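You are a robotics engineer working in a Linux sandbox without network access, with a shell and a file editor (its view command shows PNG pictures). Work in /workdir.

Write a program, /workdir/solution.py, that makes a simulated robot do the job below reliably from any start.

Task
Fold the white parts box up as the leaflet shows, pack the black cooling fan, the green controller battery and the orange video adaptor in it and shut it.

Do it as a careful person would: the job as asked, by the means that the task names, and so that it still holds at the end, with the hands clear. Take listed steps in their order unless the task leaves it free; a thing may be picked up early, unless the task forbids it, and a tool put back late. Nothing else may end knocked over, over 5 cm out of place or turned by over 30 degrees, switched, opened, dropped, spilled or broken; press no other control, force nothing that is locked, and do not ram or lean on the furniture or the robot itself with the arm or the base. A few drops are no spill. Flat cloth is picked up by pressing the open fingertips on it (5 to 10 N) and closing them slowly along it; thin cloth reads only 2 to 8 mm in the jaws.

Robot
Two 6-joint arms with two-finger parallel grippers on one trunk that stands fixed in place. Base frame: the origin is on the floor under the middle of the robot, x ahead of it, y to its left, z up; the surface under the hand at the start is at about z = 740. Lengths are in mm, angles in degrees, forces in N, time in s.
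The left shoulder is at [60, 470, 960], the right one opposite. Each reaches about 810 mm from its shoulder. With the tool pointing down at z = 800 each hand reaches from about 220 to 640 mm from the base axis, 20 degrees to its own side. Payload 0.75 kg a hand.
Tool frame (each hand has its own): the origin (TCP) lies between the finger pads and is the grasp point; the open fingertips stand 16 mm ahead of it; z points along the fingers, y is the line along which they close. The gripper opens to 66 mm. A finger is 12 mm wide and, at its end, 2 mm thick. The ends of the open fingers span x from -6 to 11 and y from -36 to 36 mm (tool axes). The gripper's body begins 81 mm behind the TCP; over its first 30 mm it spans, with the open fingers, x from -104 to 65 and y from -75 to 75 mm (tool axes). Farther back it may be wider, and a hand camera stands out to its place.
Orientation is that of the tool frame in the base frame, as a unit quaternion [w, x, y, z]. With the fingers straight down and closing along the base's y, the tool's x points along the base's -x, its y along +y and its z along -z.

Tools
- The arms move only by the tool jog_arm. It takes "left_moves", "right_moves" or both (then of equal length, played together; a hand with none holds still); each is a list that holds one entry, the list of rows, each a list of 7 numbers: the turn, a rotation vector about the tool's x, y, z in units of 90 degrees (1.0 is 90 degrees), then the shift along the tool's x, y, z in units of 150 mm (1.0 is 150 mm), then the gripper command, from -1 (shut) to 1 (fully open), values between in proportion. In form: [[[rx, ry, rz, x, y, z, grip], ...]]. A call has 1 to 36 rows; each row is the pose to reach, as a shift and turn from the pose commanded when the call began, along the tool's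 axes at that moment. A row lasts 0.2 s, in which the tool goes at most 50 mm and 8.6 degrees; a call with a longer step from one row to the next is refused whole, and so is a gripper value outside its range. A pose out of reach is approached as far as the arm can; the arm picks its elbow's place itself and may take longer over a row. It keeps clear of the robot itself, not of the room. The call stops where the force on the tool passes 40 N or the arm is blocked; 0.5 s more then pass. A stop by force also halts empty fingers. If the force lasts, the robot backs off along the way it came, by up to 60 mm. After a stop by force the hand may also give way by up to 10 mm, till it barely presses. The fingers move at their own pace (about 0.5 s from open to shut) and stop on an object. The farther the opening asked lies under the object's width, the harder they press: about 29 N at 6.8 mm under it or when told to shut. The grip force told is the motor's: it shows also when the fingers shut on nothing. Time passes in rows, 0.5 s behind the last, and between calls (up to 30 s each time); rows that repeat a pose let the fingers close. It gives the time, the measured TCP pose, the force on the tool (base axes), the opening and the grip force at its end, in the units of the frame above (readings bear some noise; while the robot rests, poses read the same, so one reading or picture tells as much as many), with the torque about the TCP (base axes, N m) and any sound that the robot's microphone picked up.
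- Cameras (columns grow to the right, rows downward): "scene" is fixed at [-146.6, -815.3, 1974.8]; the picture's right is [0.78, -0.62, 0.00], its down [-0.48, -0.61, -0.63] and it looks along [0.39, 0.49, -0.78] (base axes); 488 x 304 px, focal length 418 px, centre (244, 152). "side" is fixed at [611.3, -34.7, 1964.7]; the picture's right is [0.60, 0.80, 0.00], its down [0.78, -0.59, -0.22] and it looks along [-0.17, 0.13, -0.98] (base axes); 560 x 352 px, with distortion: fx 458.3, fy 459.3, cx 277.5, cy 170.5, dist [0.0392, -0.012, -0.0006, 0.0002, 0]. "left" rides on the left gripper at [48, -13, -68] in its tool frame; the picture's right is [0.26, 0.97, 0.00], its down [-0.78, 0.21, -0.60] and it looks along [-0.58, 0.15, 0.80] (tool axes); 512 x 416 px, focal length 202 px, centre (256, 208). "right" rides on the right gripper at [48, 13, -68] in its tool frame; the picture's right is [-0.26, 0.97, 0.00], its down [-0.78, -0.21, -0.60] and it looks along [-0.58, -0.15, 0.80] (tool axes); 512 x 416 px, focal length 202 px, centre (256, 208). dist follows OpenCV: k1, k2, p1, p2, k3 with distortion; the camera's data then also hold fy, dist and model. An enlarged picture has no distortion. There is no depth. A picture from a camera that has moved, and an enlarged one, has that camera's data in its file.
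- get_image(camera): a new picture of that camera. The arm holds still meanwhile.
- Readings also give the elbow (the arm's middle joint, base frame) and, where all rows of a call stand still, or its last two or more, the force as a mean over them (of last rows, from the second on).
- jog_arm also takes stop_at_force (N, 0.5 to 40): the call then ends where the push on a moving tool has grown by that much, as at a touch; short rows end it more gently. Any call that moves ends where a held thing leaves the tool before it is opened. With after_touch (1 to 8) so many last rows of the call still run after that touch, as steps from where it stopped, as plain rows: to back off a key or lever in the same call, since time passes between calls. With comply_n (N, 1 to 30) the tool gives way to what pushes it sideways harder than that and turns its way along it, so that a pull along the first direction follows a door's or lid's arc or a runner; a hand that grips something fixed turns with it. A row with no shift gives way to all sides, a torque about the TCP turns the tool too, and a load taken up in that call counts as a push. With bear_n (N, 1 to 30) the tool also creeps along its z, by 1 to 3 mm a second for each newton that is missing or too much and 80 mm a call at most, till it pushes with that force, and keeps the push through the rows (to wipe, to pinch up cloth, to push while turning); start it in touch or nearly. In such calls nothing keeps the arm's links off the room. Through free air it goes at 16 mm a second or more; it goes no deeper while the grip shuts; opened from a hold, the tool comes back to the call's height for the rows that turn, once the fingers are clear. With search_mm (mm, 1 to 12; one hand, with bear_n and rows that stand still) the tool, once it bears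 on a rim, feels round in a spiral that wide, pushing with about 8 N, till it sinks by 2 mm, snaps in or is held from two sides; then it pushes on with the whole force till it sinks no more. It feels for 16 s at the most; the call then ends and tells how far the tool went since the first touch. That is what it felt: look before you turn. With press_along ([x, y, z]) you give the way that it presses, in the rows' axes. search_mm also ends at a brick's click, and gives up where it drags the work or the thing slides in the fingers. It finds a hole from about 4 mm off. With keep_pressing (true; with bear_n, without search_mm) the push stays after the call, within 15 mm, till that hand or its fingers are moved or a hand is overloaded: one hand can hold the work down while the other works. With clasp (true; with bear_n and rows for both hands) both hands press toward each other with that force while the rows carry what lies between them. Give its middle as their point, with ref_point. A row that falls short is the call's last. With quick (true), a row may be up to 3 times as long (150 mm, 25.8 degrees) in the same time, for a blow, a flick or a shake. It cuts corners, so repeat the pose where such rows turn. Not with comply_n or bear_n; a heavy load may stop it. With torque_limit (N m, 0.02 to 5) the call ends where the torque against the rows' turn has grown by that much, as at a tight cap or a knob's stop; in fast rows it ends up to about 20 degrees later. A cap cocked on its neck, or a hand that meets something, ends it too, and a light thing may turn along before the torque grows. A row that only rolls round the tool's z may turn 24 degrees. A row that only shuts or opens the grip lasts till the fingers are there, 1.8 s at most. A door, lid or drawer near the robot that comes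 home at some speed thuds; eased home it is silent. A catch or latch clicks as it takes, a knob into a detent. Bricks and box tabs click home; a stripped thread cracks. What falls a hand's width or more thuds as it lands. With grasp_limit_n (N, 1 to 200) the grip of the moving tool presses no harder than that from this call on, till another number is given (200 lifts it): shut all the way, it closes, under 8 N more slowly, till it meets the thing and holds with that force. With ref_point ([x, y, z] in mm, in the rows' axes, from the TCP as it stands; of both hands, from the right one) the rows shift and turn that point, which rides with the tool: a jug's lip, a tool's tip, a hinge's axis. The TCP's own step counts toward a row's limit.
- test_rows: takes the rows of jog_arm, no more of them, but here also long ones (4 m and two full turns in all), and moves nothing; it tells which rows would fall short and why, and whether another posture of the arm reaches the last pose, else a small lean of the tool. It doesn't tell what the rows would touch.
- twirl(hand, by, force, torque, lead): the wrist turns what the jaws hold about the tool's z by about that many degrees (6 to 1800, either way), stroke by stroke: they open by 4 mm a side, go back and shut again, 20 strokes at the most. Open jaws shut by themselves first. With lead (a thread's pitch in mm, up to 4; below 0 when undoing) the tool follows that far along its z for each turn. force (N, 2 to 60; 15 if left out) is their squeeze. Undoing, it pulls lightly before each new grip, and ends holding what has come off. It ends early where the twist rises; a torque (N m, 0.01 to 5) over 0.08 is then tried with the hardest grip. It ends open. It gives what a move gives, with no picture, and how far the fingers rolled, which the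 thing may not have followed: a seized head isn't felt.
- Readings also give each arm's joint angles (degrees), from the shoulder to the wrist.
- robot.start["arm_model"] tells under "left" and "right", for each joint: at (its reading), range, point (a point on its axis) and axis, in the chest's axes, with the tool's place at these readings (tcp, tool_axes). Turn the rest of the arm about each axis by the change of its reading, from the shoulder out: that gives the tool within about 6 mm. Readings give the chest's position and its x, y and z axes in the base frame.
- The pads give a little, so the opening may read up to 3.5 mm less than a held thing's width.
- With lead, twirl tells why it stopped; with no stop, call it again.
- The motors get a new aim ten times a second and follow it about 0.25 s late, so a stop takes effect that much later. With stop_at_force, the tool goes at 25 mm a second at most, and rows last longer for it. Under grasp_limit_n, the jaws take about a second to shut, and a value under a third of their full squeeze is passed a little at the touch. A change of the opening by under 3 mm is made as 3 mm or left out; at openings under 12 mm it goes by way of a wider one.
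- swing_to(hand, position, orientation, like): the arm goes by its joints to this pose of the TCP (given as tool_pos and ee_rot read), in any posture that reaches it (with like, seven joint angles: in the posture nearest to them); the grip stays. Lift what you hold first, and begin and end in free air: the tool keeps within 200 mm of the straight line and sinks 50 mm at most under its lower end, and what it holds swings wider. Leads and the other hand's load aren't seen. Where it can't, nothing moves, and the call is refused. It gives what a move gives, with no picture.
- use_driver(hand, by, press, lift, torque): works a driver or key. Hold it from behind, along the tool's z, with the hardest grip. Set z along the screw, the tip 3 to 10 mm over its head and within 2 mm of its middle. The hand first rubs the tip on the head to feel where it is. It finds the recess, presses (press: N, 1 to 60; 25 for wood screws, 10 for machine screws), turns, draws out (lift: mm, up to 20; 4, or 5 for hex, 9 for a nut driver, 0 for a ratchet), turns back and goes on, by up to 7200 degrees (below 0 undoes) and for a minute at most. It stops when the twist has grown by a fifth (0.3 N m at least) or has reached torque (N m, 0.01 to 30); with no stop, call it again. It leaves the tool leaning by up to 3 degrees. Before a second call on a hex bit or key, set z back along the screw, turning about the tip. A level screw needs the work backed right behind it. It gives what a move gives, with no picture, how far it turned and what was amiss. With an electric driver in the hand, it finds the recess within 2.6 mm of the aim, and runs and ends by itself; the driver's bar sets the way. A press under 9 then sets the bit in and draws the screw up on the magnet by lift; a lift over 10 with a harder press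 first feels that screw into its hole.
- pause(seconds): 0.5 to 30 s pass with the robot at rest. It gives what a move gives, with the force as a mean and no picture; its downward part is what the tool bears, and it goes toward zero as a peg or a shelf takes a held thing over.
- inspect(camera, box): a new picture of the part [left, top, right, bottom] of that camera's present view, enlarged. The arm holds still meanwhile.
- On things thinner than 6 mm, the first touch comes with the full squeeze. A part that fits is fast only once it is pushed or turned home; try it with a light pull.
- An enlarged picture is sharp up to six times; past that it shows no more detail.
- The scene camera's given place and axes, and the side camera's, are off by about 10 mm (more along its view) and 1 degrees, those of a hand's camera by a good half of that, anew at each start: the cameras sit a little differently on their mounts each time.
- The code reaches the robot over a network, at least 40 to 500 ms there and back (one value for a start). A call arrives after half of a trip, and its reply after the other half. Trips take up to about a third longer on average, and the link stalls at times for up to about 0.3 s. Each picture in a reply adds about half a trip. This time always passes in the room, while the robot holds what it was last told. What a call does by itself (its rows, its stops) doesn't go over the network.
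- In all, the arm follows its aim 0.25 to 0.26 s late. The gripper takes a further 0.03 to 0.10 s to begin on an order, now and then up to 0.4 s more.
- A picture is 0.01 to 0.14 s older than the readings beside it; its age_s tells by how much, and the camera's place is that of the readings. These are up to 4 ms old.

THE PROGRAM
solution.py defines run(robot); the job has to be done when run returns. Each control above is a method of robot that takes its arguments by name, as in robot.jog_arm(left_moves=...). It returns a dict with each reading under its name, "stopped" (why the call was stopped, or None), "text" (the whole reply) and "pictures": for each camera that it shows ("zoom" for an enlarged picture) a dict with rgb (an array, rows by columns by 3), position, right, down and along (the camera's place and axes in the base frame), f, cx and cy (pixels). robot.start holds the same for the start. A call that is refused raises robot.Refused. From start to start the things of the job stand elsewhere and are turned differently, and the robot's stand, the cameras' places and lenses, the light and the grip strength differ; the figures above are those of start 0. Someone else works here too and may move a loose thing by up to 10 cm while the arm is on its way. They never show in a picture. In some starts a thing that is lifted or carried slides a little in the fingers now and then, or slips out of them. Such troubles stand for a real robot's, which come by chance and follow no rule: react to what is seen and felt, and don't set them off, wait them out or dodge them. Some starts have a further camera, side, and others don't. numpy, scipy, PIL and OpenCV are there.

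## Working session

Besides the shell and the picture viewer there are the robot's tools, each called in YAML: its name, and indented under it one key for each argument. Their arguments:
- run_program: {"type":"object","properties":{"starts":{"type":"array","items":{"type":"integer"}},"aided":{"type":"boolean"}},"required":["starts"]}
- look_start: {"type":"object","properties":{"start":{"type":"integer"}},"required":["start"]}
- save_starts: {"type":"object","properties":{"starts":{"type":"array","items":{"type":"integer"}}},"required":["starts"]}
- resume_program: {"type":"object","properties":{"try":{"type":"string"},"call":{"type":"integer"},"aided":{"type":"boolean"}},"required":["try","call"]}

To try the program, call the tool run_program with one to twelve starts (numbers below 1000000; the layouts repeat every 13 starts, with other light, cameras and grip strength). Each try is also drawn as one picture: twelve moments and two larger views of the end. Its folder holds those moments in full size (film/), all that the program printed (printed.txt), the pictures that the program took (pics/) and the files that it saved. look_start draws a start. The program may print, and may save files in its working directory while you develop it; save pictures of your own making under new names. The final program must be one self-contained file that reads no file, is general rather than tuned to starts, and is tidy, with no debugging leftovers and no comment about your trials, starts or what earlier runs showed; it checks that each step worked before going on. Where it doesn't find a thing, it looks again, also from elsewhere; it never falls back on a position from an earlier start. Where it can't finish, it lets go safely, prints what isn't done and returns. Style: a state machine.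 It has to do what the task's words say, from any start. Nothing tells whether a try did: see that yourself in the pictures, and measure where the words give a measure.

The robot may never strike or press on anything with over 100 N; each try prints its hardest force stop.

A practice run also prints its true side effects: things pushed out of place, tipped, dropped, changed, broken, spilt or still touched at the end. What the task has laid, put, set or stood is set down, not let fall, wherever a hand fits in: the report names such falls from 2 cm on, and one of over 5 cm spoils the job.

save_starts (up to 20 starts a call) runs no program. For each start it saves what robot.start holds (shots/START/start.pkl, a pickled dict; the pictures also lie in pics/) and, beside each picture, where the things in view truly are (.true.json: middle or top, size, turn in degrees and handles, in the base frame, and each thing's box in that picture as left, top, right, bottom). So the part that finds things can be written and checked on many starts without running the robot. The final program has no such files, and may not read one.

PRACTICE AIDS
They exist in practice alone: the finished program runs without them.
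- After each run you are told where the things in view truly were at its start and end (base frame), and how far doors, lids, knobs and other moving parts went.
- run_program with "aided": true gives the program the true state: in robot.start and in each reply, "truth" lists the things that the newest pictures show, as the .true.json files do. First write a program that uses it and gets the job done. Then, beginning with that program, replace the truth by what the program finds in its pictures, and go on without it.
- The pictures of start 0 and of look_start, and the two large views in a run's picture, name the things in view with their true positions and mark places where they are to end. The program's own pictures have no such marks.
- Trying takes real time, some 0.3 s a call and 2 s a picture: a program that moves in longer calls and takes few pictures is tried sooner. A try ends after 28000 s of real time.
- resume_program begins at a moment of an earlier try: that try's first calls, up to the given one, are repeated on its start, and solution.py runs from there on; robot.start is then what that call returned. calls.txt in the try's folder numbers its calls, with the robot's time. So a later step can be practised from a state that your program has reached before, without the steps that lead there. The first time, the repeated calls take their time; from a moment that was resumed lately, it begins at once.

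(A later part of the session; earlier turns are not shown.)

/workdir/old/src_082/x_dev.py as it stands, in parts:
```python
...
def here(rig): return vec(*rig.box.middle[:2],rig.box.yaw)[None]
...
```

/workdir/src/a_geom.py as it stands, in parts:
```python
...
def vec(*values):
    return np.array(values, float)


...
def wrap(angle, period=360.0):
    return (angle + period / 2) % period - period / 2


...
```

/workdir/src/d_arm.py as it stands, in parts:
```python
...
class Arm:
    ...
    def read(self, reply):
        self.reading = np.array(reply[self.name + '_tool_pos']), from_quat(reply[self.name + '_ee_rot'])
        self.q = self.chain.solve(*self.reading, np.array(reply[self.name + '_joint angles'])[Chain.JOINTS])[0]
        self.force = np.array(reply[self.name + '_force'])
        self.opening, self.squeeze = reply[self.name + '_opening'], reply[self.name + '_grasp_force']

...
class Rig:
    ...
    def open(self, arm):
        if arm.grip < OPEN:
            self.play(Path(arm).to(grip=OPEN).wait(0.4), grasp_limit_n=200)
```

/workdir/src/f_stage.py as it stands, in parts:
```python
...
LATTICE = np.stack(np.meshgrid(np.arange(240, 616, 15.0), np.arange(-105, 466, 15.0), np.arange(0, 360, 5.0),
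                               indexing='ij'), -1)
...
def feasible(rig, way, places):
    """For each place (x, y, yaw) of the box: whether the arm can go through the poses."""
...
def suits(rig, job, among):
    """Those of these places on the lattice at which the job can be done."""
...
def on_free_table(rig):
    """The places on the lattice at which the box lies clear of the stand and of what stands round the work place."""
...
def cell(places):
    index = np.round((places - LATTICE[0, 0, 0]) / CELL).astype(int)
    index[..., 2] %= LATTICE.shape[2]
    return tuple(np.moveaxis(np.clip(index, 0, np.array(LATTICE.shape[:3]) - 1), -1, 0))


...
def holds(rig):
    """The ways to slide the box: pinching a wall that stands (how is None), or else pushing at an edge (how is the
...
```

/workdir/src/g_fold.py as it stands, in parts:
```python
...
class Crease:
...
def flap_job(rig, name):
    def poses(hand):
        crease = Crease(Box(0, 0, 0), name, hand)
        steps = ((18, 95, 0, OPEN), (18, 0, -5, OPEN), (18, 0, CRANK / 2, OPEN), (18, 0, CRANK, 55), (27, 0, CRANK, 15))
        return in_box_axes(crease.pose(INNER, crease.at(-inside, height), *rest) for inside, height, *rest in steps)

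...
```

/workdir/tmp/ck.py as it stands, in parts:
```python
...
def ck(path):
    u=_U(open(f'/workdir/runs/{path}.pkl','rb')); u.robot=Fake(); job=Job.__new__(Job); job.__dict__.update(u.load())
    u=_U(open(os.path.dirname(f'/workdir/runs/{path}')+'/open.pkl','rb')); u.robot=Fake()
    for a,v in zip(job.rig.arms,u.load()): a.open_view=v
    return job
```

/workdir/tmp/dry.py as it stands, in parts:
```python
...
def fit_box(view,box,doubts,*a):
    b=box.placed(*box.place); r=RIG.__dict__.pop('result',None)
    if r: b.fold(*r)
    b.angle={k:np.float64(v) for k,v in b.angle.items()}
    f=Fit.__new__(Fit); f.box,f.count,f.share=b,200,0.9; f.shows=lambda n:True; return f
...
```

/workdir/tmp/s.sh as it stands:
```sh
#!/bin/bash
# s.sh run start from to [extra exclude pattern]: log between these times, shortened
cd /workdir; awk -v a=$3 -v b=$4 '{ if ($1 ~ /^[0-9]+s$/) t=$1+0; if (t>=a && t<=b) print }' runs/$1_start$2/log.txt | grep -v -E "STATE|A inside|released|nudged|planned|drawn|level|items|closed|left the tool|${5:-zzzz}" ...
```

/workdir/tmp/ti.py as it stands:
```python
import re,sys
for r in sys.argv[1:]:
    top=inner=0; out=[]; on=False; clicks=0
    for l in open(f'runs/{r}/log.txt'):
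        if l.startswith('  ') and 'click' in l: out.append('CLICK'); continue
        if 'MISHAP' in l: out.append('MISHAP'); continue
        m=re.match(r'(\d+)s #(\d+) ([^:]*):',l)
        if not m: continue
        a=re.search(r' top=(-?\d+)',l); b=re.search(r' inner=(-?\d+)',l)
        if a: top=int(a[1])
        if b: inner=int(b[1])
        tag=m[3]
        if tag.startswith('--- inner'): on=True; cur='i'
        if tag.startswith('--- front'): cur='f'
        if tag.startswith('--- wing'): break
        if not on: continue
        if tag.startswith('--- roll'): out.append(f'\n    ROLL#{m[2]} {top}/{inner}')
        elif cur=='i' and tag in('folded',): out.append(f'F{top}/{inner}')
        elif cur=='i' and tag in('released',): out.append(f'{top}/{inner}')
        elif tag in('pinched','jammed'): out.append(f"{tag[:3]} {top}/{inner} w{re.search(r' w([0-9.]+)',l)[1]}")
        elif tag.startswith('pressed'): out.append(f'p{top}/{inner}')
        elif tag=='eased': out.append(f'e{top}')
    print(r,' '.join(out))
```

```bash
cd /workdir; cat tmp/ck.py; for s in 21 23 26 24; do ls runs/103_start$s/job*.pkl | tail -5 | xargs -n1 basename | tr '\n' ' '; echo; done; grep -B6 -A6 "1053s MISHAP" runs/103_start24/log.txt | cut -c1-150; W=130 tmp/s.sh 103 26 1640 1812 "folded|closed|cranked|hov"
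```

```text
import glob,os,sys,json,pickle,time
os.chdir('/workdir/tmp')
exec(''.join(open(f).read() for f in sorted(glob.glob('/workdir/src/[a-x]_*.py'))))
class Fake:
    class Refused(Exception): pass
def ck(path):
    u=_U(open(f'/workdir/runs/{path}.pkl','rb')); u.robot=Fake(); job=Job.__new__(Job); job.__dict__.update(u.load())
    u=_U(open(os.path.dirname(f'/workdir/runs/{path}')+'/open.pkl','rb')); u.robot=Fake()
    for a,v in zip(job.rig.arms,u.load()): a.open_view=v
    return job
job0447.pkl job0458.pkl job0469.pkl job0472.pkl job0474.pkl 
job0391.pkl job0402.pkl job0413.pkl job0415.pkl job0417.pkl 
job0535.pkl job0567.pkl job0580.pkl job0583.pkl job0589.pkl 
job0470.pkl job0480.pkl job0488.pkl job0514.pkl job0560.pkl 
1031s #383 cranked: [344, 0, 742] -5 flap=32 | l e[-10.3  -9.4  -9.5] F[-3  3  4] w13.3 g0.1
1035s #384 released: [344, -2, 742] -5  | l e[-0.1 -1.2 -0.2] F[ 1  0 -6] w65.9 g0.0
1038s   see #386 n331 0.58 d[0.6 1.1] -1.0 flap=32+1 REJECTED []
1046s   see #388 n370 0.64 d[1.3 1. ] -0.8 flap=32+1 REJECTED ['flap']
1053s   see #390 n445 0.70 d[1.1 0.3] -0.7 flap=32+1 REJECTED []
1053s STATE fold_lid_flaps #390 cpu 157
1053s MISHAP there is no place for the box where it can be worked on
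1053s STATE fold_lid_flaps #390 cpu 159
1063s   see #392 n406 0.72 d[0.9 0.9] -0.9 wing-=85+7 
1068s   see #394 hov n91 0.92 d[ 1.4 -0.8] -0.8 
1068s #394 --- flap left 1 at 33: [344, -2, 742] -5 
1071s #396 nudged: [344, -6, 742] -5  | l e[-0.3  1.5 -0.7] F[-6  5  3] w56.9 g0.2
1071s       A inside 26.2 z 5.0 tilt 0.3
1647s see #533 n447 0.67 d[-4.2 3.1] 0.4 front=89+7 flap=33+3 REJ []
1660s see #535 n449 0.76 d[-3.8 1.4] 0.6 front=89+4 flap=33+1 
1676s #540 --- carry battery right lean 0 skew 0 lift 58 to [420. -220.]: [339, 5] 4 front=89
1683s #542 taken: [339, 5] 4 | r e[-2.3 -5.7 -4.2] F[0 0 -8] w33.2 g18.4
1685s #543 carried: [339, 5] 4 | r e[-1.1 -2.2 -1.8] F[-6 -4 -1] w33.2 g18.6
1687s #544 down: [339, 5] 4 | r e[-0. -0.6 0.4] F[1 0 6] w33.2 g18.4
1698s #549 --- flap left 1 at 34: [339, 5] 4 
 !! #554 stopped in row 11 (left hand): the force on the tool passed its limit at 40 N F[1.9 -1. 4.1] [-1.5 0.1 -0.4]
1724s see #561 n462 0.70 d[-2.7 4. ] 0.4 front=89+6 flap=34+5 REJ []
1737s see #563 n520 0.67 d[-3.6 3.3] 0.2 flap=34+4 REJ ['flap']
1748s see #565 n370 0.61 d[-4.7 3.7] -0.1 flap=34+4 REJ []
1757s see #567 n340 0.68 d[-3.7 0.7] 0.1 flap=34+0 REJ []
1768s #569 --- flap left 1 at 34: [338, -7] 4 
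1798s see #578 n524 0.67 d[-3.6 0.3] 0.2 flap=64-1 REJ []
1810s see #580 n438 0.78 d[-4.5 0.7] -0.1 flap=64-2 
1810s MISHAP the box cannot be brought to where it can be worked on
```

```bash
cd /workdir; cat > tmp/t31.py <<'E'
exec(open('/workdir/tmp/ck.py').read())
for p,jb in (('103_start21/job0472',raise_job),('103_start23/job0415',lambda r:flap_job(r,'wing-')),('103_start26/job0583',raise_job),('103_start26/job0589',raise_job)):
    job=ck(p); rig=job.rig; here=rig.box.place
    print(p,here,'caution',rig.caution,'far',rig.far_limit,[(i.name,i.middle[:2]) for i in rig.items.values()],{k:round(v) for k,v in rig.box.angle.items()})
    free=on_free_table(rig); J=jb(rig); fits=suits(rig,J,free); print(' free here',free[cell(here)],'fits',fits.sum(),'holds',len(holds(rig)))
    for h in holds(rig):
        ok=feasible(rig,h,here[None])[0]; ok2=feasible(rig,h,LATTICE[cell(here)][None])[0]
        if ok or ok2: print('   ',h.arm.name,h.poses[0][0],h.poses[0][1][:,1],ok,ok2)
    print(' nearest fit',sorted([(round(float(np.abs(wrap(x-here,vec(1e4,1e4,360))*(1,1,2)).sum())),tuple(x)) for x in LATTICE[fits]])[:3])
E
OMP_NUM_THREADS=1 python3 tmp/t31.py 2>&1 | sed 's/np.float64//g' | cut -c1-330
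```

```text
103_start21/job0472 [331.   -3.9   1.2] caution 0.0 far 620.0 [('adaptor', array([509.9, -49.3])), ('battery', array([ 545.8, -192.3])), ('fan', array([ 436.6, -208.8]))] {'floor': 0, 'side+': 88, 'side-': 88, 'front ear+': 89, 'front ear-': 89, 'back ear+': 81, 'back ear-': 81, 'front': 90, 'top': 70, 'inner': 105, 'back': 0, '
 free here True fits 902 holds 24
 nearest fit [(12, ((330.0), (0.0), (5.0))), (17, ((330.0), (0.0), (355.0))), (20, ((345.0), (0.0), (0.0)))]
103_start23/job0415 [333.   12.1  -4.4] caution 0.0 far 690.6819105009549 [('battery', array([ 298.4, -324.2])), ('adaptor', array([ 332. , -244.3])), ('fan', array([ 527.4, -229.2]))] {'floor': 0, 'side+': 88, 'side-': 89, 'front ear+': 89, 'front ear-': 89, 'back ear+': 81, 'back ear-': 80, 'front': 90, 'top': 74, 'inner': 104
 free here True fits 5483 holds 24
 nearest fit [(26, ((345.0), (15.0), (350.0))), (27, ((330.0), (15.0), (345.0))), (35, ((345.0), (0.0), (350.0)))]
103_start26/job0583 [334.1 -24.1   3.2] caution 0.0 far 620.0 [('adaptor', array([495.6, -86.1])), ('fan', array([ 328.2, -249.1])), ('battery', array([ 420. , -218.9]))] {'floor': 0, 'side+': 88, 'side-': 88, 'front ear+': 89, 'front ear-': 89, 'back ear+': 83, 'back ear-': 81, 'front': 90, 'top': 77, 'inner': 102, 'back': 0, '
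 free here True fits 912 holds 24
    right [ 87.3 -35.   25.9] [1. 0. 0.] False True
    right [ 87.3 -35.   25.9] [-1.  0.  0.] False True
 nearest fit [(23, ((345.0), (-30.0), (0.0))), (26, ((330.0), (-30.0), (355.0))), (26, ((345.0), (-15.0), (0.0)))]
103_start26/job0589 [337.2 -22.1   3. ] caution 0.0 far 620.0 [('adaptor', array([501.3, -83.1])), ('fan', array([ 329.6, -248.4])), ('battery', array([ 421.3, -218.4]))] {'floor': 0, 'side+': 87, 'side-': 89, 'front ear+': 89, 'front ear-': 89, 'back ear+': 83, 'back ear-': 81, 'front': 89, 'top': 76, 'inner': 103, 'back': 1, '
 free here True fits 912 holds 24
 nearest fit [(21, ((345.0), (-15.0), (0.0))), (22, ((345.0), (-30.0), (0.0))), (30, ((330.0), (-15.0), (355.0)))]
```

```bash
cd /workdir; wc -l src/*.py; cat src/f_stage.py
```

```text
   160 src/a_geom.py
   206 src/b_box.py
   340 src/c_vision.py
   316 src/d_arm.py
    84 src/d_look.py
   122 src/e_calib.py
   252 src/f_stage.py
   261 src/g_fold.py
    65 src/h_ears.py
   183 src/i_front.py
   163 src/j_lid.py
   181 src/k_pack.py
   199 src/m_main.py
   119 src/x_dev.py
  2651 total


# ---------------------------------------------------------------- bringing the box within reach

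STRETCH = 555.0     # with its wrist farther out than this, an arm is too straight to work well
FULL_STRETCH = 572.0
CELL = vec(15, 15, 5)
LATTICE = np.stack(np.meshgrid(np.arange(240, 616, 15.0), np.arange(-105, 466, 15.0), np.arange(0, 360, 5.0),
                               indexing='ij'), -1)

# One way to do a part of a job: the arm, how it goes about it, and its poses in the box's axes. Where both arms work,
# side is the way, in those axes, that has to point to this arm's side. A job lists the ways for each of its parts.
Way = collections.namedtuple('Way', 'arm how poses side stretch', defaults=[None, STRETCH])


def in_box_axes(steps):
    return [(tip - Z * TABLE, axes) for tip, axes, *_ in steps]


def feasible(rig, way, places):
    """For each place (x, y, yaw) of the box: whether the arm can go through the poses."""
    arm, turns = way.arm, Rotation.from_euler('z', places[:, 2:], degrees=True).as_matrix()
    middles, live, last = np.c_[places[:, :2], np.full(len(places), TABLE)], np.arange(len(places)), None
    if way.side is not None:
        live = live[(turns @ way.side)[:, 1] * arm.side > 0.7]
    for tip, axes in way.poses:
        if not len(live):
            break
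        tips, R = middles[live] + turns[live] @ tip, turns[live] @ axes
        tools = tips - R @ TIP
        q = arm.true.estimate(tools, R, way.stretch - rig.caution / 3)
        good = (arm.true.margin(q) > 5) & (q[:, 4] > 14) & (np.abs(q[:, 5]) < 162)
        good &= ((tips[:, 1] < TABLE_END - 30) | (tip[2] > 15)) & (tips[:, 0] < rig.far_limit + 5)
        good &= rig.room_gap(arm, tools, R) > 6 + rig.caution
        if last is not None:
            good &= np.abs(q - last).max(1) < 100
        live, last = live[good], q[good]
    return np.isin(np.arange(len(places)), live)


def suits(rig, job, among):
    """Those of these places on the lattice at which the job can be done."""
    for part in job:
        done = np.zeros_like(among)
        for way in part:
            left = among & ~done
            if left.any():
                done[left] = feasible(rig, way, LATTICE[left])
        among = done
    return among


def footprint(box, job=()):
    """The outline, in its own axes, of the box and of the room that the fingers need for the job."""
    tips = [tip[:2] + 36 * rot(Z, angle)[:2, 0] for part in job for tip, _ in part[0].poses if tip[2] < 40
            for angle in range(0, 360, 90)]
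    return cv2.convexHull(np.float32([*box.placed(0, 0, 0).spheres()[:, :2], *tips]))[:, 0]


def distance_to(item, outline, places):
    """For each place of the box: how far the thing's middle lies outside that outline."""
    (x, y), yaw = np.moveaxis(item.middle[:2] - places[..., :2], -1, 0), places[..., 2]
    normals, extents = convex(outline)
    return (np.stack([x * cos(yaw) + y * sin(yaw), y * cos(yaw) - x * sin(yaw)], -1) @ normals.T - extents).max(-1)


def on_free_table(rig):
    """The places on the lattice at which the box lies clear of the stand and of what stands round the work place."""
    def extent(places):
        (u, v), yaw = footprint(rig.box).T, places[..., 2:]
        x, y = places[..., :1] + u * cos(yaw) - v * sin(yaw), places[..., 1:2] + u * sin(yaw) + v * cos(yaw)
        return np.stack([-x.min(-1), x.max(-1), -y.min(-1), places[..., 1]], -1)

    limits = np.maximum((-STAND_FRONT - 10, max(rig.far_limit - 5, 650), 190, TABLE_END - 80), extent(rig.box.place) + 2)
    return (extent(LATTICE) <= limits).all(-1)


def cell(places):
    index = np.round((places - LATTICE[0, 0, 0]) / CELL).astype(int)
    index[..., 2] %= LATTICE.shape[2]
    return tuple(np.moveaxis(np.clip(index, 0, np.array(LATTICE.shape[:3]) - 1), -1, 0))


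def shrunk(mask, axes=(0, 1, 2)):
    return np.all([np.roll(mask, step, axis) for axis in axes for step in (-1, 1)], 0) & mask


def spread_costs(costs, moves):
    """For each place on the lattice: the least sum of the way to another place and the cost there.
    moves: for each step (axis, sign) on the lattice, the places from which it can be taken."""
    before = None
    while not np.array_equal(costs, before):
        before = costs
        for (axis, sign), able in moves.items():
            costs = np.where(able, np.minimum(costs, np.roll(costs, -sign, axis) + (15, 15, 10)[axis]), costs)
    return costs


def clear_of_box(box, arm, tip, axes):
    """Whether the gripper's body keeps clear of the box."""
    body = hand_spheres(arm.side, 40)[10:]
    return gap(np.c_[tip + (body[:, :3] - TIP) @ axes.T, body[:, 3]], box.spheres()) > 0


def holds(rig):
    """The ways to slide the box: pinching a wall that stands (how is None), or else pushing at an edge (how is the
    way of the push)."""
    box, found = rig.box.placed(0, 0, 0), []
    frames = box.frames()
    for (name, u), v, hand in itertools.product((('side+', 111), ('side-', -111)), (0, -35, 35), (1, -1)):
        if 45 < box.angle[name] < 115:
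            found.append((None, frames[name][0] @ (u, v, CARD / 2) + frames[name][1], frame(-Z, X * hand)))
    edges = (('side+', (131, 44), X), ('side-', (-131, 44), -X), ('flap', (0, 301), Y), ('inner', (0, -171), -Y))
    for (name, point, out), lean, hand in itertools.product(edges * (not found), (0, -20, 20, -40, 40), (1, -1)):
        rim = frames[name][0] @ (*point, CARD) + frames[name][1] - Z * TABLE
        tip = rim * (1, 1, 0) + out * (5 + rim[2] * np.tan(np.radians(max(lean + 15, 0)))) + Z * 5 * sin(abs(lean))
        found.append((-out, tip + Z * TABLE, frame(out * sin(lean) - Z * cos(lean), np.cross(Z, out) * hand)))
    return [Way(arm, how, in_box_axes([(tip, axes), (tip + Z * 50, axes)]), None, STRETCH if how is None else FULL_STRETCH - 6)
            for how, tip, axes in found for arm in rig.arms if clear_of_box(box, arm, tip, axes)]


def skim(rig, arm, end):
    """Feels for the table, and takes the fingertips to that place just over it, so that they do not drag."""
    rig.go(arm, push=-7 * Z, rows=2)
    start = arm.goal() + Z * np.clip((arm.at() - arm.goal())[2] + 1.2, -2, 5)
    rig.go(arm, start, push=np.zeros(3), rows=2)
    for place in np.linspace(start, vec(*end[:2], start[2]), 2 + int(np.linalg.norm(end - start) / 12))[1:]:
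        arm.trim = arm.trim + 0.6 * (arm.goal_q - arm.q)
        rig.go(arm, place, speed=35)
    rig.insist(arm, 3, 25)


def slide_box(rig, hold, place):
    arm, (tip, axes), start, end = hold.arm, hold.poses[0], rig.box, rig.box.placed(*place)
    rig.park(rig.other(arm))
    if hold.how is None:
        hover(rig, arm, start.at(*tip) + Z * 50, start.axes @ axes)
        rig.play(Path(arm).to(grip=38).to(rig.box.at(*tip), speed=80).to(grip=0, rows=2).wait(0.4).by(Z * 2), grasp_limit_n=200)
        path = Path(arm).to(end.at(*tip) + Z * 2, end.axes @ axes, speed=70, turn=15).wait(0.2)
        path.to(end.at(*tip), grip=30, rows=3).wait(0.4)
        rig.doubts = {name: (end.angle[name] - 4, 92) for name in ('side+', 'side-') if tip[0] * PANELS[name][1][0] > 0}
    else:
        behind = start.at(*tip - 10 * hold.how)
        hover(rig, arm, behind + Z * 50, start.axes @ axes)
        rig.play(Path(arm).to(grip=54).to(behind + Z * 5, speed=80).to(behind, speed=25))
        skim(rig, arm, end.at(*tip + 3 * hold.how))
        path = Path(arm).by(end.axes @ hold.how * -8, rows=2)
    rig.adopt(end)
    rig.play(path.by(Z * 50))
    survey(rig, arm)


def best_slide(rig, grasps, costs):
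    """The straight slide that lowers the cost most, as the hold and the box's new place; or None.
    grasps: each hold with the places on the lattice at which it works."""
    here, slides = rig.box.place, []
    better = costs < costs[cell(here)]
    for hold, works in grasps:
        moves, left = LATTICE[better & works] - here, costs[better & works]
        moves[:, 2] = wrap(moves[:, 2])
        good = np.ones(len(moves), bool)
        if hold.how is not None:
            way = rig.box.axes @ hold.how
            straight = way * np.maximum(moves @ way, 0)[:, None]
            good, moves = (np.abs(moves - straight) <= (9, 9, 2.5)).all(1), straight
        for share in np.linspace(0.05, 1, 20):
            good &= works[cell(here + moves * share)] | (np.abs(moves * share) < CELL).all(1)
        score = left[good] + 0.5 * np.abs(moves[good] * (1, 1, 2)).sum(1)
        slides += [(score[i], hold, moves[good][i]) for i in np.argsort(score)[:5]]
    for _, hold, move in sorted(slides, key=lambda slide: slide[0]):
        if feasible(rig, hold, here + move * np.linspace(0, 1, 13)[:, None]).all():
            return hold, here + move
    return None


def plan_slide(rig, job, later):
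    """What to do next to get the box to where the job can be done with room to spare, and the later ones too if
    that may be: the things to clear away first, and the slide (None if nothing is better than staying)."""
    here, free = rig.box.place, on_free_table(rig)
    near = np.all(np.abs(wrap(LATTICE - here, vec(1e4, 1e4, 360))) <= CELL * (1, 1, 0.5), -1)
    fits = still = suits(rig, job, free)
    roomy = shrunk(fits, (0, 1))
    goals = np.where(fits, 1000 - 450 * roomy - 200 * shrunk(roomy, (0, 1)) - 250 * shrunk(fits) - 100 * shrunk(shrunk(fits)), np.inf)
    for other in later:
        still = suits(rig, other, still)
        goals += 120 * ~still + 120 * ~shrunk(still)
    grasps = [(hold, suits(rig, [[hold]], free | near)) for hold in holds(rig)]
    moves = {(axis, sign): np.any([works for hold, works in grasps if hold.how is None or sign * (rig.box.axes @ hold.how)[axis] > 0.7]
                                  + [np.zeros_like(free)], 0) for axis in range(3) for sign in (-1, 1)}
    loose, sliding, working = loose_items(rig), footprint(rig.box), footprint(rig.box, job)
    passing = {item: near | (distance_to(item, sliding, LATTICE) > min(50, distance_to(item, sliding, here))) for item in loose}
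    staying = {item: distance_to(item, working, LATTICE) > 42 for item in loose}
    best = np.inf, None, None, None
    for count in range(len(loose) + 1):
        for cleared in itertools.combinations(loose, count):
            if goals.min() + 450 * count < best[0]:
                through, at = (np.all([free | near] + [masks[item] for item in loose if item not in cleared], 0)
                               for masks in (passing, staying))
                costs = spread_costs(np.where(at, goals, np.inf), {step: able & through for step, able in moves.items()})
                best = min(best, (costs[cell(here)] + 450 * count, cleared, costs, through), key=lambda plan: plan[0])
    _, cleared, costs, through = best
    if costs is None:
        raise Failed('there is no place for the box where it can be worked on')
    return cleared, best_slide(rig, [(hold, works & through) for hold, works in grasps
                                     if feasible(rig, hold, here[None])[0]], costs)


def loose_items(rig):
    return [item for item in rig.items.values() if not item.inside(rig.box)]


def ways_here(rig, job, slack=0.0):
    """The ways to do the job's parts, if the box lies right for it even when it shifts by that much; else None."""
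    places = rig.box.place + slack * np.array([(0, 0, 0), (1, 0, 0.15), (-1, 0, -0.15), (0, 1, -0.15), (0, -1, 0.15)])
    ways = [next((way for way in part if feasible(rig, way, places).all()), None) for part in job]
    room = all(distance_to(item, footprint(rig.box, job), places).min() > 30 for item in loose_items(rig))
    return ways if room and all(ways) else None


def stage(rig, job, later=()):
    """Slides the box, if need be, to where the job can be done. Gives the way to do each of its parts."""
    for attempt in range(12):
        ways = ways_here(rig, job, 9) or (attempt == 0 and ways_here(rig, job, 3))
        if ways:
            return ways
        cleared, slide = plan_slide(rig, job, later)
        if not (cleared or slide or ways_here(rig, job)):
            cleared = [item for item in loose_items(rig) if distance_to(item, footprint(rig.box), rig.box.place) < 55]
        if cleared:
            clear_away(rig, min(cleared, key=lambda item: item.middle[1]).name)
        elif slide:
            slide_box(rig, *slide)
        else:
            break
    ways = ways_here(rig, job, 3) or ways_here(rig, job)
    if not ways:
        raise Failed('the box cannot be brought to where it can be worked on')
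    return ways


def hover(rig, arm, tip, axes):
    """Takes the hand to that pose over its work, and checks from there where the box lies."""
    rig.reach(arm, tip, axes)
    before = rig.box
    fit = fit_box(rig.view(arm), before, {}, 0, 0)
    if fit.count > 50 and fit.share > 0.66:
        rig.adopt(before.placed(*fit.box.place))
    else:
        survey(rig, arm)
        if np.abs(rig.box.place - before.place).max() > 6:
            raise Failed('the box has been moved')
        rig.reach(arm, tip, axes)
```

```bash
cd /workdir; cat tmp/t31.py; cat tmp/ck.py; cat tmp/s.sh; python3 tmp/ti.py 103_start25
```

```text
exec(open('/workdir/tmp/ck.py').read())
for p,jb in (('103_start21/job0472',raise_job),('103_start23/job0415',lambda r:flap_job(r,'wing-')),('103_start26/job0583',raise_job),('103_start26/job0589',raise_job)):
    job=ck(p); rig=job.rig; here=rig.box.place
    print(p,here,'caution',rig.caution,'far',rig.far_limit,[(i.name,i.middle[:2]) for i in rig.items.values()],{k:round(v) for k,v in rig.box.angle.items()})
    free=on_free_table(rig); J=jb(rig); fits=suits(rig,J,free); print(' free here',free[cell(here)],'fits',fits.sum(),'holds',len(holds(rig)))
    for h in holds(rig):
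        ok=feasible(rig,h,here[None])[0]; ok2=feasible(rig,h,LATTICE[cell(here)][None])[0]
        if ok or ok2: print('   ',h.arm.name,h.poses[0][0],h.poses[0][1][:,1],ok,ok2)
    print(' nearest fit',sorted([(round(float(np.abs(wrap(x-here,vec(1e4,1e4,360))*(1,1,2)).sum())),tuple(x)) for x in LATTICE[fits]])[:3])
import glob,os,sys,json,pickle,time
os.chdir('/workdir/tmp')
exec(''.join(open(f).read() for f in sorted(glob.glob('/workdir/src/[a-x]_*.py'))))
class Fake:
    class Refused(Exception): pass
def ck(path):
    u=_U(open(f'/workdir/runs/{path}.pkl','rb')); u.robot=Fake(); job=Job.__new__(Job); job.__dict__.update(u.load())
    u=_U(open(os.path.dirname(f'/workdir/runs/{path}')+'/open.pkl','rb')); u.robot=Fake()
    for a,v in zip(job.rig.arms,u.load()): a.open_view=v
    return job
#!/bin/bash
# s.sh run start from to [extra exclude pattern]: log between these times, shortened
cd /workdir; awk -v a=$3 -v b=$4 '{ if ($1 ~ /^[0-9]+s$/) t=$1+0; if (t>=a && t<=b) print }' runs/$1_start$2/log.txt | grep -v -E "STATE|A inside|released|nudged|planned|drawn|level|items|closed|left the tool|${5:-zzzz}" | sed -e 's/  */ /g; s/\[ /[/g; s/front ear/fe/g; s/back ear/be/g; s/, 74[012]\]/]/; s/REJECTED/REJ/' | cut -c1-${W:-170}
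103_start25 0/0 5/17 5/30 10/61 F6/141 F4/135 4/80 F4/146 F4/146 4/86 
    ROLL#346 4/77 pin 40/127 w12.9 
    ROLL#388 31/81 pin 54/122 w10.0 
    ROLL#431 31/81 pin 56/121 w9.6
```

```bash
cd /workdir; cat src/i_front.py; cat src/m_main.py
```

```text
# ---------------------------------------------------------------- rolling the inner wall in

def on_inner(angles, along):
    """The point (outward, height) on the inner wall so far from its crease, for these angles of the front wall, its
    top and the inner wall."""
    headings = np.cumsum(angles)
    ways = np.c_[cos(headings), sin(headings)]
    return (0, CARD / 2) + vec(LENGTHS['front'], LENGTHS['top'], along) @ ways + ways[2, ::-1] * (1, -1) * CARD / 2


def front_crease(box):
    """The front wall is rolled near its far end, which leaves the near end to the other hand."""
    return Crease(box, 'front', -1, 48)


def roll_steps(box):
    """The steps that roll the inner wall in. The outer finger pushes the front wall upright and holds it; the inner
    one takes the inner wall down behind the ears."""
    crease, steps = front_crease(box), []
    front, *rest = (box.angle[name] for name in ('front', 'top', 'inner'))

    def add(point, tilt, opening, inward=0.0, down=0.0):
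        steps.append((*crease.pose(OUTER, crease.at(*point), tilt, opening), opening, -inward * crease.out - down * Z))

    def wall(angle):
        return vec(cos(angle), sin(angle)) * 38 + vec(sin(angle), 1 - cos(angle)) * CARD / 2

    for off in ((18, 45), (18, 0)):
        add(wall(front) + off, -CRANK, OPEN)
    for share in np.linspace(0, 1, 4):
        add(wall(front + (93 - front) * share), -CRANK, OPEN, 7 * share, 2 * share)
    add(wall(93), -CRANK, 42, 7, 2)
    for share in np.linspace(0, 1, 11):
        angles = vec(90, *(rest + (vec(76, 104) - rest) * share))
        point, heading = on_inner(angles, 28), angles.sum()
        off = CARD / 2 + np.interp(heading, (175, 190, 205, 220), (0, 2, 2, 0))
        across = point - (off, 24)
        tilt = np.clip(np.degrees(np.arctan2(across[1], -across[0])), -2, CRANK)
        opening = -across[0] / cos(tilt)
        add((off, point[1] - opening * sin(tilt)), -tilt, opening - 1, np.interp(heading, (165, 185, 205, 230), (6, 0, 0, 5)), 7)
    return steps


def bear(rig, arm, force):
    """Presses down till the motors read about that force."""
    rig.go(arm, push=-force * Z)
    for _ in range(3):
        if abs(force - arm.force[2]) < 3:
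            break
        arm.trim = arm.trim - arm.give(arm.goal_q)[:, 2] * np.clip(0.7 * (force - arm.force[2]), -8, 8)
        rig.go(arm)


def leaning(box, lean, hand):
    """The axes of a hand that closes across the box and leans toward the lid's side by that angle."""
    return box.axes @ frame(-Y * sin(lean) - Z * cos(lean), X * hand)


def pinning_ways(arm, spot, leans, side):
    """The ways to hold the card down there with the shut fingers."""
    return [Way(arm, None, [(vec(*spot, CARD + 4 * sin(abs(lean)) + lift), leaning(Box(0, 0, 0), lean, hand)) for lift in (0, 70)], side)
            for lean in leans for hand in (1, -1)]


def bear_on(rig, arm, tip, force):
    """Comes down on that place with the shut fingers, and presses."""
    rig.play(Path(arm).to(tip + Z * 8, grip=0, speed=80).to(tip, speed=25))
    bear(rig, arm, force)
    rig.log('held', arm)


def hold_down(rig, way, force):
    tip, axes = way.poses[0]
    rig.reach(way.arm, rig.box.at(*tip) + Z * 70, rig.box.axes @ axes)
    bear_on(rig, way.arm, rig.box.at(*tip), force)


def let_up(rig, arm, height=70):
    arm.trim = np.zeros(6)
    rig.play(Path(arm).to(push=np.zeros(3)).by(Z * height))


def go_through(rig, arm, steps, **options):
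    path = Path(arm)
    for tip, axes, opening, push in steps:
        path.to(tip, axes, grip=opening, push=push, rows=2 + int(abs(opening - path.grip) / 4))
    rig.play(path, **options)


def follow(rig, arm, steps, **options):
    """Comes down by the first two steps, and goes through the others."""
    (above, axes, opening, _), (beside, *_), *steps = steps
    rig.reach(arm, above, axes)
    rig.play(Path(arm).to(grip=opening).to(beside, speed=80))
    go_through(rig, arm, steps, **options)


def open_and_lift(rig, arm, crease):
    """Lets go of the rolled wall so that it can spring open freely if it has not caught."""
    wall = arm.at(crease.finger(OUTER, arm.opening))
    path = Path(arm).to(grip=arm.opening, push=np.zeros(3))
    path.to(*crease.pose(OUTER, wall + crease.out * 2, -8, OPEN), grip=OPEN, rows=8).wait(0.4)
    rig.play(path.by(Z * 22 + crease.out * 6).by(Z * 55 + crease.out * 14), grasp_limit_n=200)


def squaring_ways(rig, name):
    """The ways to pinch a side upright."""
    box, u = rig.box.placed(0, 0, 0), PANELS[name][1][0]
    return [Way(arm, None, [(vec(u, v, 26 + lift), axes) for lift in (0, 50)])
            for lean, v, arm, hand in itertools.product((0, 20, -20, 30, -30), (0, 30), rig.arms, (1, -1))
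            for axes in [leaning(box, lean, hand)] if clear_of_box(box, arm, box.at(u, v, 26), axes)]


def square_side(rig, name, way):
    """Sets a side upright again that has been pushed outward, so that its ear is no prop to the inner wall."""
    arm, (tip, axes) = way.arm, way.poses[0]
    rig.park(rig.other(arm))
    hover(rig, arm, rig.box.at(*tip) + Z * 50, rig.box.axes @ axes)
    upright, outward = rig.box.at(*tip), rig.box.axes[:, 0] * np.sign(tip[0]) * 26 * cos(rig.box.angle[name])
    path = Path(arm).to(grip=44).to(upright + outward, speed=80).to(upright, grip=0, rows=3).wait(0.6)
    rig.play(path.to(grip=44).wait(0.4).by(Z * 50), grasp_limit_n=200)
    rig.log('squared', arm)
    rig.box.fold(name, max(82, rig.box.angle[name]))


def holding_way(rig, lean):
    """The left hand's poses to hold the lid down, leaning away from the other hand."""
    toward = rot(Z, 112) @ X
    axes = frame(-toward * sin(lean) - Z * cos(lean), toward)
    return Way(rig.left, None, [(vec(40, 170, CARD + 2 * sin(lean) + lift), axes) for lift in (0, 70)], Y)


def roll_job(rig):
    """The right hand rolls the wall while the left one holds the lid down."""
    steps = roll_steps(rig.box.placed(0, 0, 0))
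    rolling = Way(rig.right, None, in_box_axes([steps[i] for i in (0, 1, 5, 10, 14, -1)]), -Y)
    return [[rolling], [holding_way(rig, lean) for lean in (35, 25)], *(squaring_ways(rig, name) for name in SIDES)]


def roll(rig, arm, steps):
    """Takes the inner wall down behind the ears and pinches it there; tells whether it went without jamming."""
    follow(rig, arm, steps[:-7], grasp_limit_n=200)
    for step in steps[-7:]:
        go_through(rig, arm, [step])
        if (arm.at() - arm.goal())[2] > 6:
            rig.log('jammed', arm)
            return False
    rig.log('pinched', arm)
    return arm.opening < 20


def rock(rig, arm, crease):
    """Pinches the rolled wall hard and rocks it inward and back, farther each time, till its tabs click home."""
    tip, axes = arm.goal(), arm.goal_axes
    for most in (8, 10, 12, 12):
        for lean in (0, most / 2, most, 0) * (rig.clicks < 2):
            turn = rot(np.cross(crease.out, Z), lean)
            rig.go(arm, crease.origin + turn @ (tip - crease.origin), turn @ axes, grip=0, push=-12 * Z - lean / 2 * crease.out, rows=3)
            rig.log(f'rocked {lean}', arm)


def roll_wall(rig):
    """Rolls the inner wall in over the ears and works it down till its tabs click into the floor."""
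    (left, right), (_, holding, *squaring) = rig.arms, stage(rig, roll_job(rig))
    rig.log('--- roll')
    if rig.box.folded('inner') < 150:
        rig.clicks = 0
        for name, way in zip(SIDES, squaring):
            square_side(rig, name, way)
    rig.park(right)
    hold_down(rig, holding, 14)
    hover(rig, right, *roll_steps(rig.box)[0][:2])
    rig.doubts = {'front': (36, 88), 'inner': (76, 140), 'side+': (64, 92), 'side-': (64, 92)}
    if roll(rig, right, roll_steps(rig.box)):
        rock(rig, right, front_crease(rig.box))
    open_and_lift(rig, right, front_crease(rig.box))
    let_up(rig, left)
    rig.park(left)
    if rig.clicks >= 2:
        rig.box, rig.doubts = rig.box.rolled(), {}
    survey(rig, right)


# ---------------------------------------------------------------- the job

# Card springs back, so each crease is folded well past where it has to rest.
# name: the least angle at rest, what is let off that for each whole fold that falls short, the angle that it is folded
# to, and the most that the hand leans for that
FOLDS = {
    'side+': (81, 2, 149, CRANK), 'side-': (81, 2, 149, CRANK),
    'front ear+': (74, 2, 149, None), 'front ear-': (74, 2, 149, None),
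    'back ear+': (80, 1, 153, None), 'back ear-': (80, 1, 153, None),
    'inner': (90, 2, 175, None), 'front': (45, 2, 93, 34),
    'wing+': (85, 0.5, 151, CRANK), 'wing-': (85, 0.5, 153, CRANK), 'flap': (50, 2, 105, 24),
}
EARS = ('back ear+', 'front ear+', 'front ear-', 'back ear-')
MOST_MISHAPS = 14


class Job:
    """The state machine. Each state checks its part of the job, takes one step if that is not done, and gives the
    state that comes next."""

    def __init__(self, robot):
        self.rig, self.state, self.mishaps = Rig(robot), self.calibrate, 0
        self.tries, self.whole_folds, self.unsettled = collections.Counter(), collections.Counter(), False
        self.earlier = {name: [] for name in FOLDS}

    def count(self, what, most):
        self.tries[what] += 1
        if self.tries[what] > most:
            raise Hopeless(f'{what} did not work in {most} tries')

    def crease(self, *names):
        """Takes one step at one of these creases; tells whether they all rest as they should."""
        rig = self.rig
        names = [name for name in names if rig.box.folded(name) < FOLDS[name][0] - FOLDS[name][1] * self.whole_folds[name]]
        if not names:
            return True
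        jobs = {name: (ear_job if name in EARS else flap_job)(rig, name) for name in names}
        if not any(ways_here(rig, job, 3) for job in jobs.values()):
            stage(rig, [[way for part, in jobs.values() for way in part]], jobs.values())
        name = max(names, key=lambda name: (bool(ways_here(rig, jobs[name], 3)), bool(ways_here(rig, jobs[name])),
                                            rig.box.folded(name)))
        (*_, goal, lean), later = FOLDS[name], [jobs[other] for other in names if other != name]
        more, angle = min(2, self.whole_folds[name]), rig.box.folded(name)
        self.count(f'folding the {name}', 14)
        if name in EARS:
            tuck_ear(rig, name, goal + more, later)
            self.whole_folds[name] += rig.box.folded(name) > 50
        else:
            self.whole_folds[name] += fold_flap(rig, name, goal + 3 * more, lean, later, self.earlier[name])
            self.earlier[name].append(angle)
        return False

    def unpacked(self):
        """The things that do not lie in the box as they should."""
        box = self.rig.box
        return [item for item in self.rig.items.values() if not in_its_place(item, box)
                and not (item.inside(box) and self.tries[f'packing the {item.name}'] > 2)]

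    def calibrate(self):
        """getting its bearings"""
        self.count('finding the flat box', 3)
        calibrate(self.rig)
        return self.find_things

    def find_things(self):
        """finding the things to pack"""
        for name in THINGS:
            if name not in self.rig.items:
                self.count(f'finding the {name}', 3)
                find_thing(self.rig, name)
        return self.gather

    def gather(self):
        """bringing the things within reach"""
        for item in sorted(self.rig.items.values(), key=lambda item: item.middle[1]):
            if not any(grip.lean <= MOST_LEAN for grip, _ in grips(self.rig, item, [self.rig.right])):
                self.count(f'moving the {item.name}', 5)
                clear_away(self.rig, item.name)
                return self.gather
        return self.fold_sides

    def fold_sides(self):
        """folding the sides up"""
        return self.tuck_ears if self.crease(*SIDES) else self.fold_sides

    def tuck_ears(self):
        """folding the ears in"""
        if min(self.rig.box.angle[name] for name in SIDES) < 55:
            return self.fold_sides
        return self.crease_inner if self.crease(*EARS) else self.tuck_ears

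    def crease_inner(self):
        """creasing the inner wall"""
        return self.fold_front if self.rig.box.angle['front'] > 10 or self.crease('inner') else self.crease_inner

    def fold_front(self):
        """folding the front wall up"""
        return self.roll_in if self.crease('front') else self.fold_front

    def roll_in(self):
        """rolling the inner wall in"""
        if self.rig.box.folded('inner') > 165 and (self.rig.clicks >= 2 or self.tries['rolling the wall in'] > 2):
            return self.fold_lid_flaps
        self.count('rolling the wall in', 6)
        roll_wall(self.rig)
        return self.roll_in

    def fold_lid_flaps(self):
        """folding the lid's wings and flap in"""
        done = self.crease('back ear+', 'back ear-') and self.crease('wing+', 'wing-') and self.crease('flap')
        return self.raise_back if done else self.fold_lid_flaps

    def raise_back(self):
        """folding the back wall up"""
        if self.rig.box.angle['back'] > 28:
            return self.pack
        self.count('raising the back wall', 5)
        raise_back(self.rig, [pack_job(self.rig), shut_job(self.rig)])
        return self.raise_back

    def pack(self):
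        """packing the things"""
        rig, waiting = self.rig, self.unpacked()
        if not waiting:
            return self.shut
        item = min(waiting, key=lambda item: (not item.inside(rig.box), list(THINGS).index(item.name)))
        self.count(f'packing the {item.name}', 8)
        stage(rig, pack_job(rig), [shut_job(rig)])
        pack(rig, item.name)
        return self.pack

    def shut(self):
        """shutting the lid"""
        box = self.rig.box
        if 172 < lid_turn(box) < 192 and box.angle['back'] > 75:
            return None
        if not all(item.inside(box) for item in self.rig.items.values()):
            return self.pack
        self.count('shutting the lid', 4)
        shut_lid(self.rig)
        return self.shut

    def settle(self):
        """Lets go, takes the hands away, and looks at what has become of the box."""
        rig = self.rig
        withdraw(rig)
        if self.state == self.roll_in and rig.clicks >= 2:
            rig.box, rig.doubts = rig.box.rolled(), {}
        if self.state not in (self.calibrate, self.find_things):
            arm = rig.left if rig.box.middle[1] > 0 else rig.right
            rig.park(rig.other(arm))
            survey(rig, arm)

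    def step(self):
        try:
            if self.unsettled:
                self.settle()
                self.unsettled = False
            self.state = self.state()
        except Hopeless:
            raise
        except Failed as failure:
            self.rig.note('MISHAP', failure)
            self.unsettled, self.mishaps = True, self.mishaps + 1
            if self.mishaps > MOST_MISHAPS:
                raise Hopeless(failure)


def withdraw(rig):
    """Sets down what a hand carries, and opens and lifts the hands that are at their work; one that holds the box
    down goes last."""
    for arm in sorted(rig.arms, key=lambda arm: bool(np.any(arm.push)) and arm.grip == 0):
        carries = arm.grip == 0 and arm.opening > 25
        if carries or arm.at()[2] < TABLE + 115 or np.any(arm.push):
            rig.restate(arm)
            arm.stay()
            if carries:
                with contextlib.suppress(Failed):
                    rig.play(Path(arm).by(Z * min(0, TABLE + 12 - arm.at()[2]), speed=25), stop_at_force=20)
            path = Path(arm).to(grip=arm.opening + 14).wait(0.6)
            with contextlib.suppress(Unreachable):
                path.by(Z * 25 - arm.axes[:, 2] * 15, grip=OPEN, speed=40)
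            rig.play(path.swing(arm.raised(path.q, 50)), grasp_limit_n=200)


def run(robot):
    job = Job(robot)
    try:
        while job.state:
            job.step()
    except Hopeless as reason:
        print(f'Not done: stopped while {job.state.__doc__}: {reason}')
        with contextlib.suppress(Failed):
            withdraw(job.rig)
    for arm in job.rig.arms:
        with contextlib.suppress(Failed):
            job.rig.park(arm)
```

```bash
cd /workdir; grep -n "STATE" runs/103_start25/log.txt | tail -20; tail -5 runs/103_start25/log.txt | cut -c1-200
```

```text
107:357s STATE tuck_ears #135 cpu 26
113:389s STATE tuck_ears #144 cpu 29
119:416s STATE tuck_ears #153 cpu 33
125:445s STATE tuck_ears #162 cpu 37
134:500s STATE tuck_ears #178 cpu 43
135:500s STATE crease_inner #178 cpu 43
147:551s STATE crease_inner #197 cpu 49
159:586s STATE crease_inner #209 cpu 52
170:623s STATE crease_inner #220 cpu 54
181:659s STATE crease_inner #231 cpu 57
193:715s STATE crease_inner #260 cpu 60
204:770s STATE crease_inner #285 cpu 63
205:770s STATE fold_front #285 cpu 63
215:807s STATE fold_front #297 cpu 67
226:844s STATE fold_front #308 cpu 73
236:876s STATE fold_front #319 cpu 76
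237:876s STATE roll_in #319 cpu 76
275:1051s STATE roll_in #388 cpu 91
301:1146s STATE roll_in #431 cpu 98
328:1254s STATE roll_in #478 cpu 105
1235s #471 rocked 6.0: [349, 20, 742] -14  | r e[-4.2  1.1 -4.9] F[ -8 -11   7] w9.2 g29.9 || e[ 1.7  0.1 -1.6] F[ 0  0 12]
1236s #472 rocked 12: [351, 21, 748] -14 t5  | r e[-1.1  1.4  8.1] F[-13 -17   9] w9.6 g29.8 || e[ 2.6  1.1 -1.5] F[ 0  1 12]
1238s #473 rocked 0: [349, 20, 742] -14  | r e[-3.7  2.9 -6.7] F[10 15  0] w8.1 g30.0 || e[ 1.4 -0.2 -1.8] F[ 0  0 14]
1254s   see #478 n350 0.85 d[0.9 0.8] -0.2 side+=83-1 side-=84-1 front=53+3 inner=113-4 
1254s STATE roll_in #478 cpu 105
```

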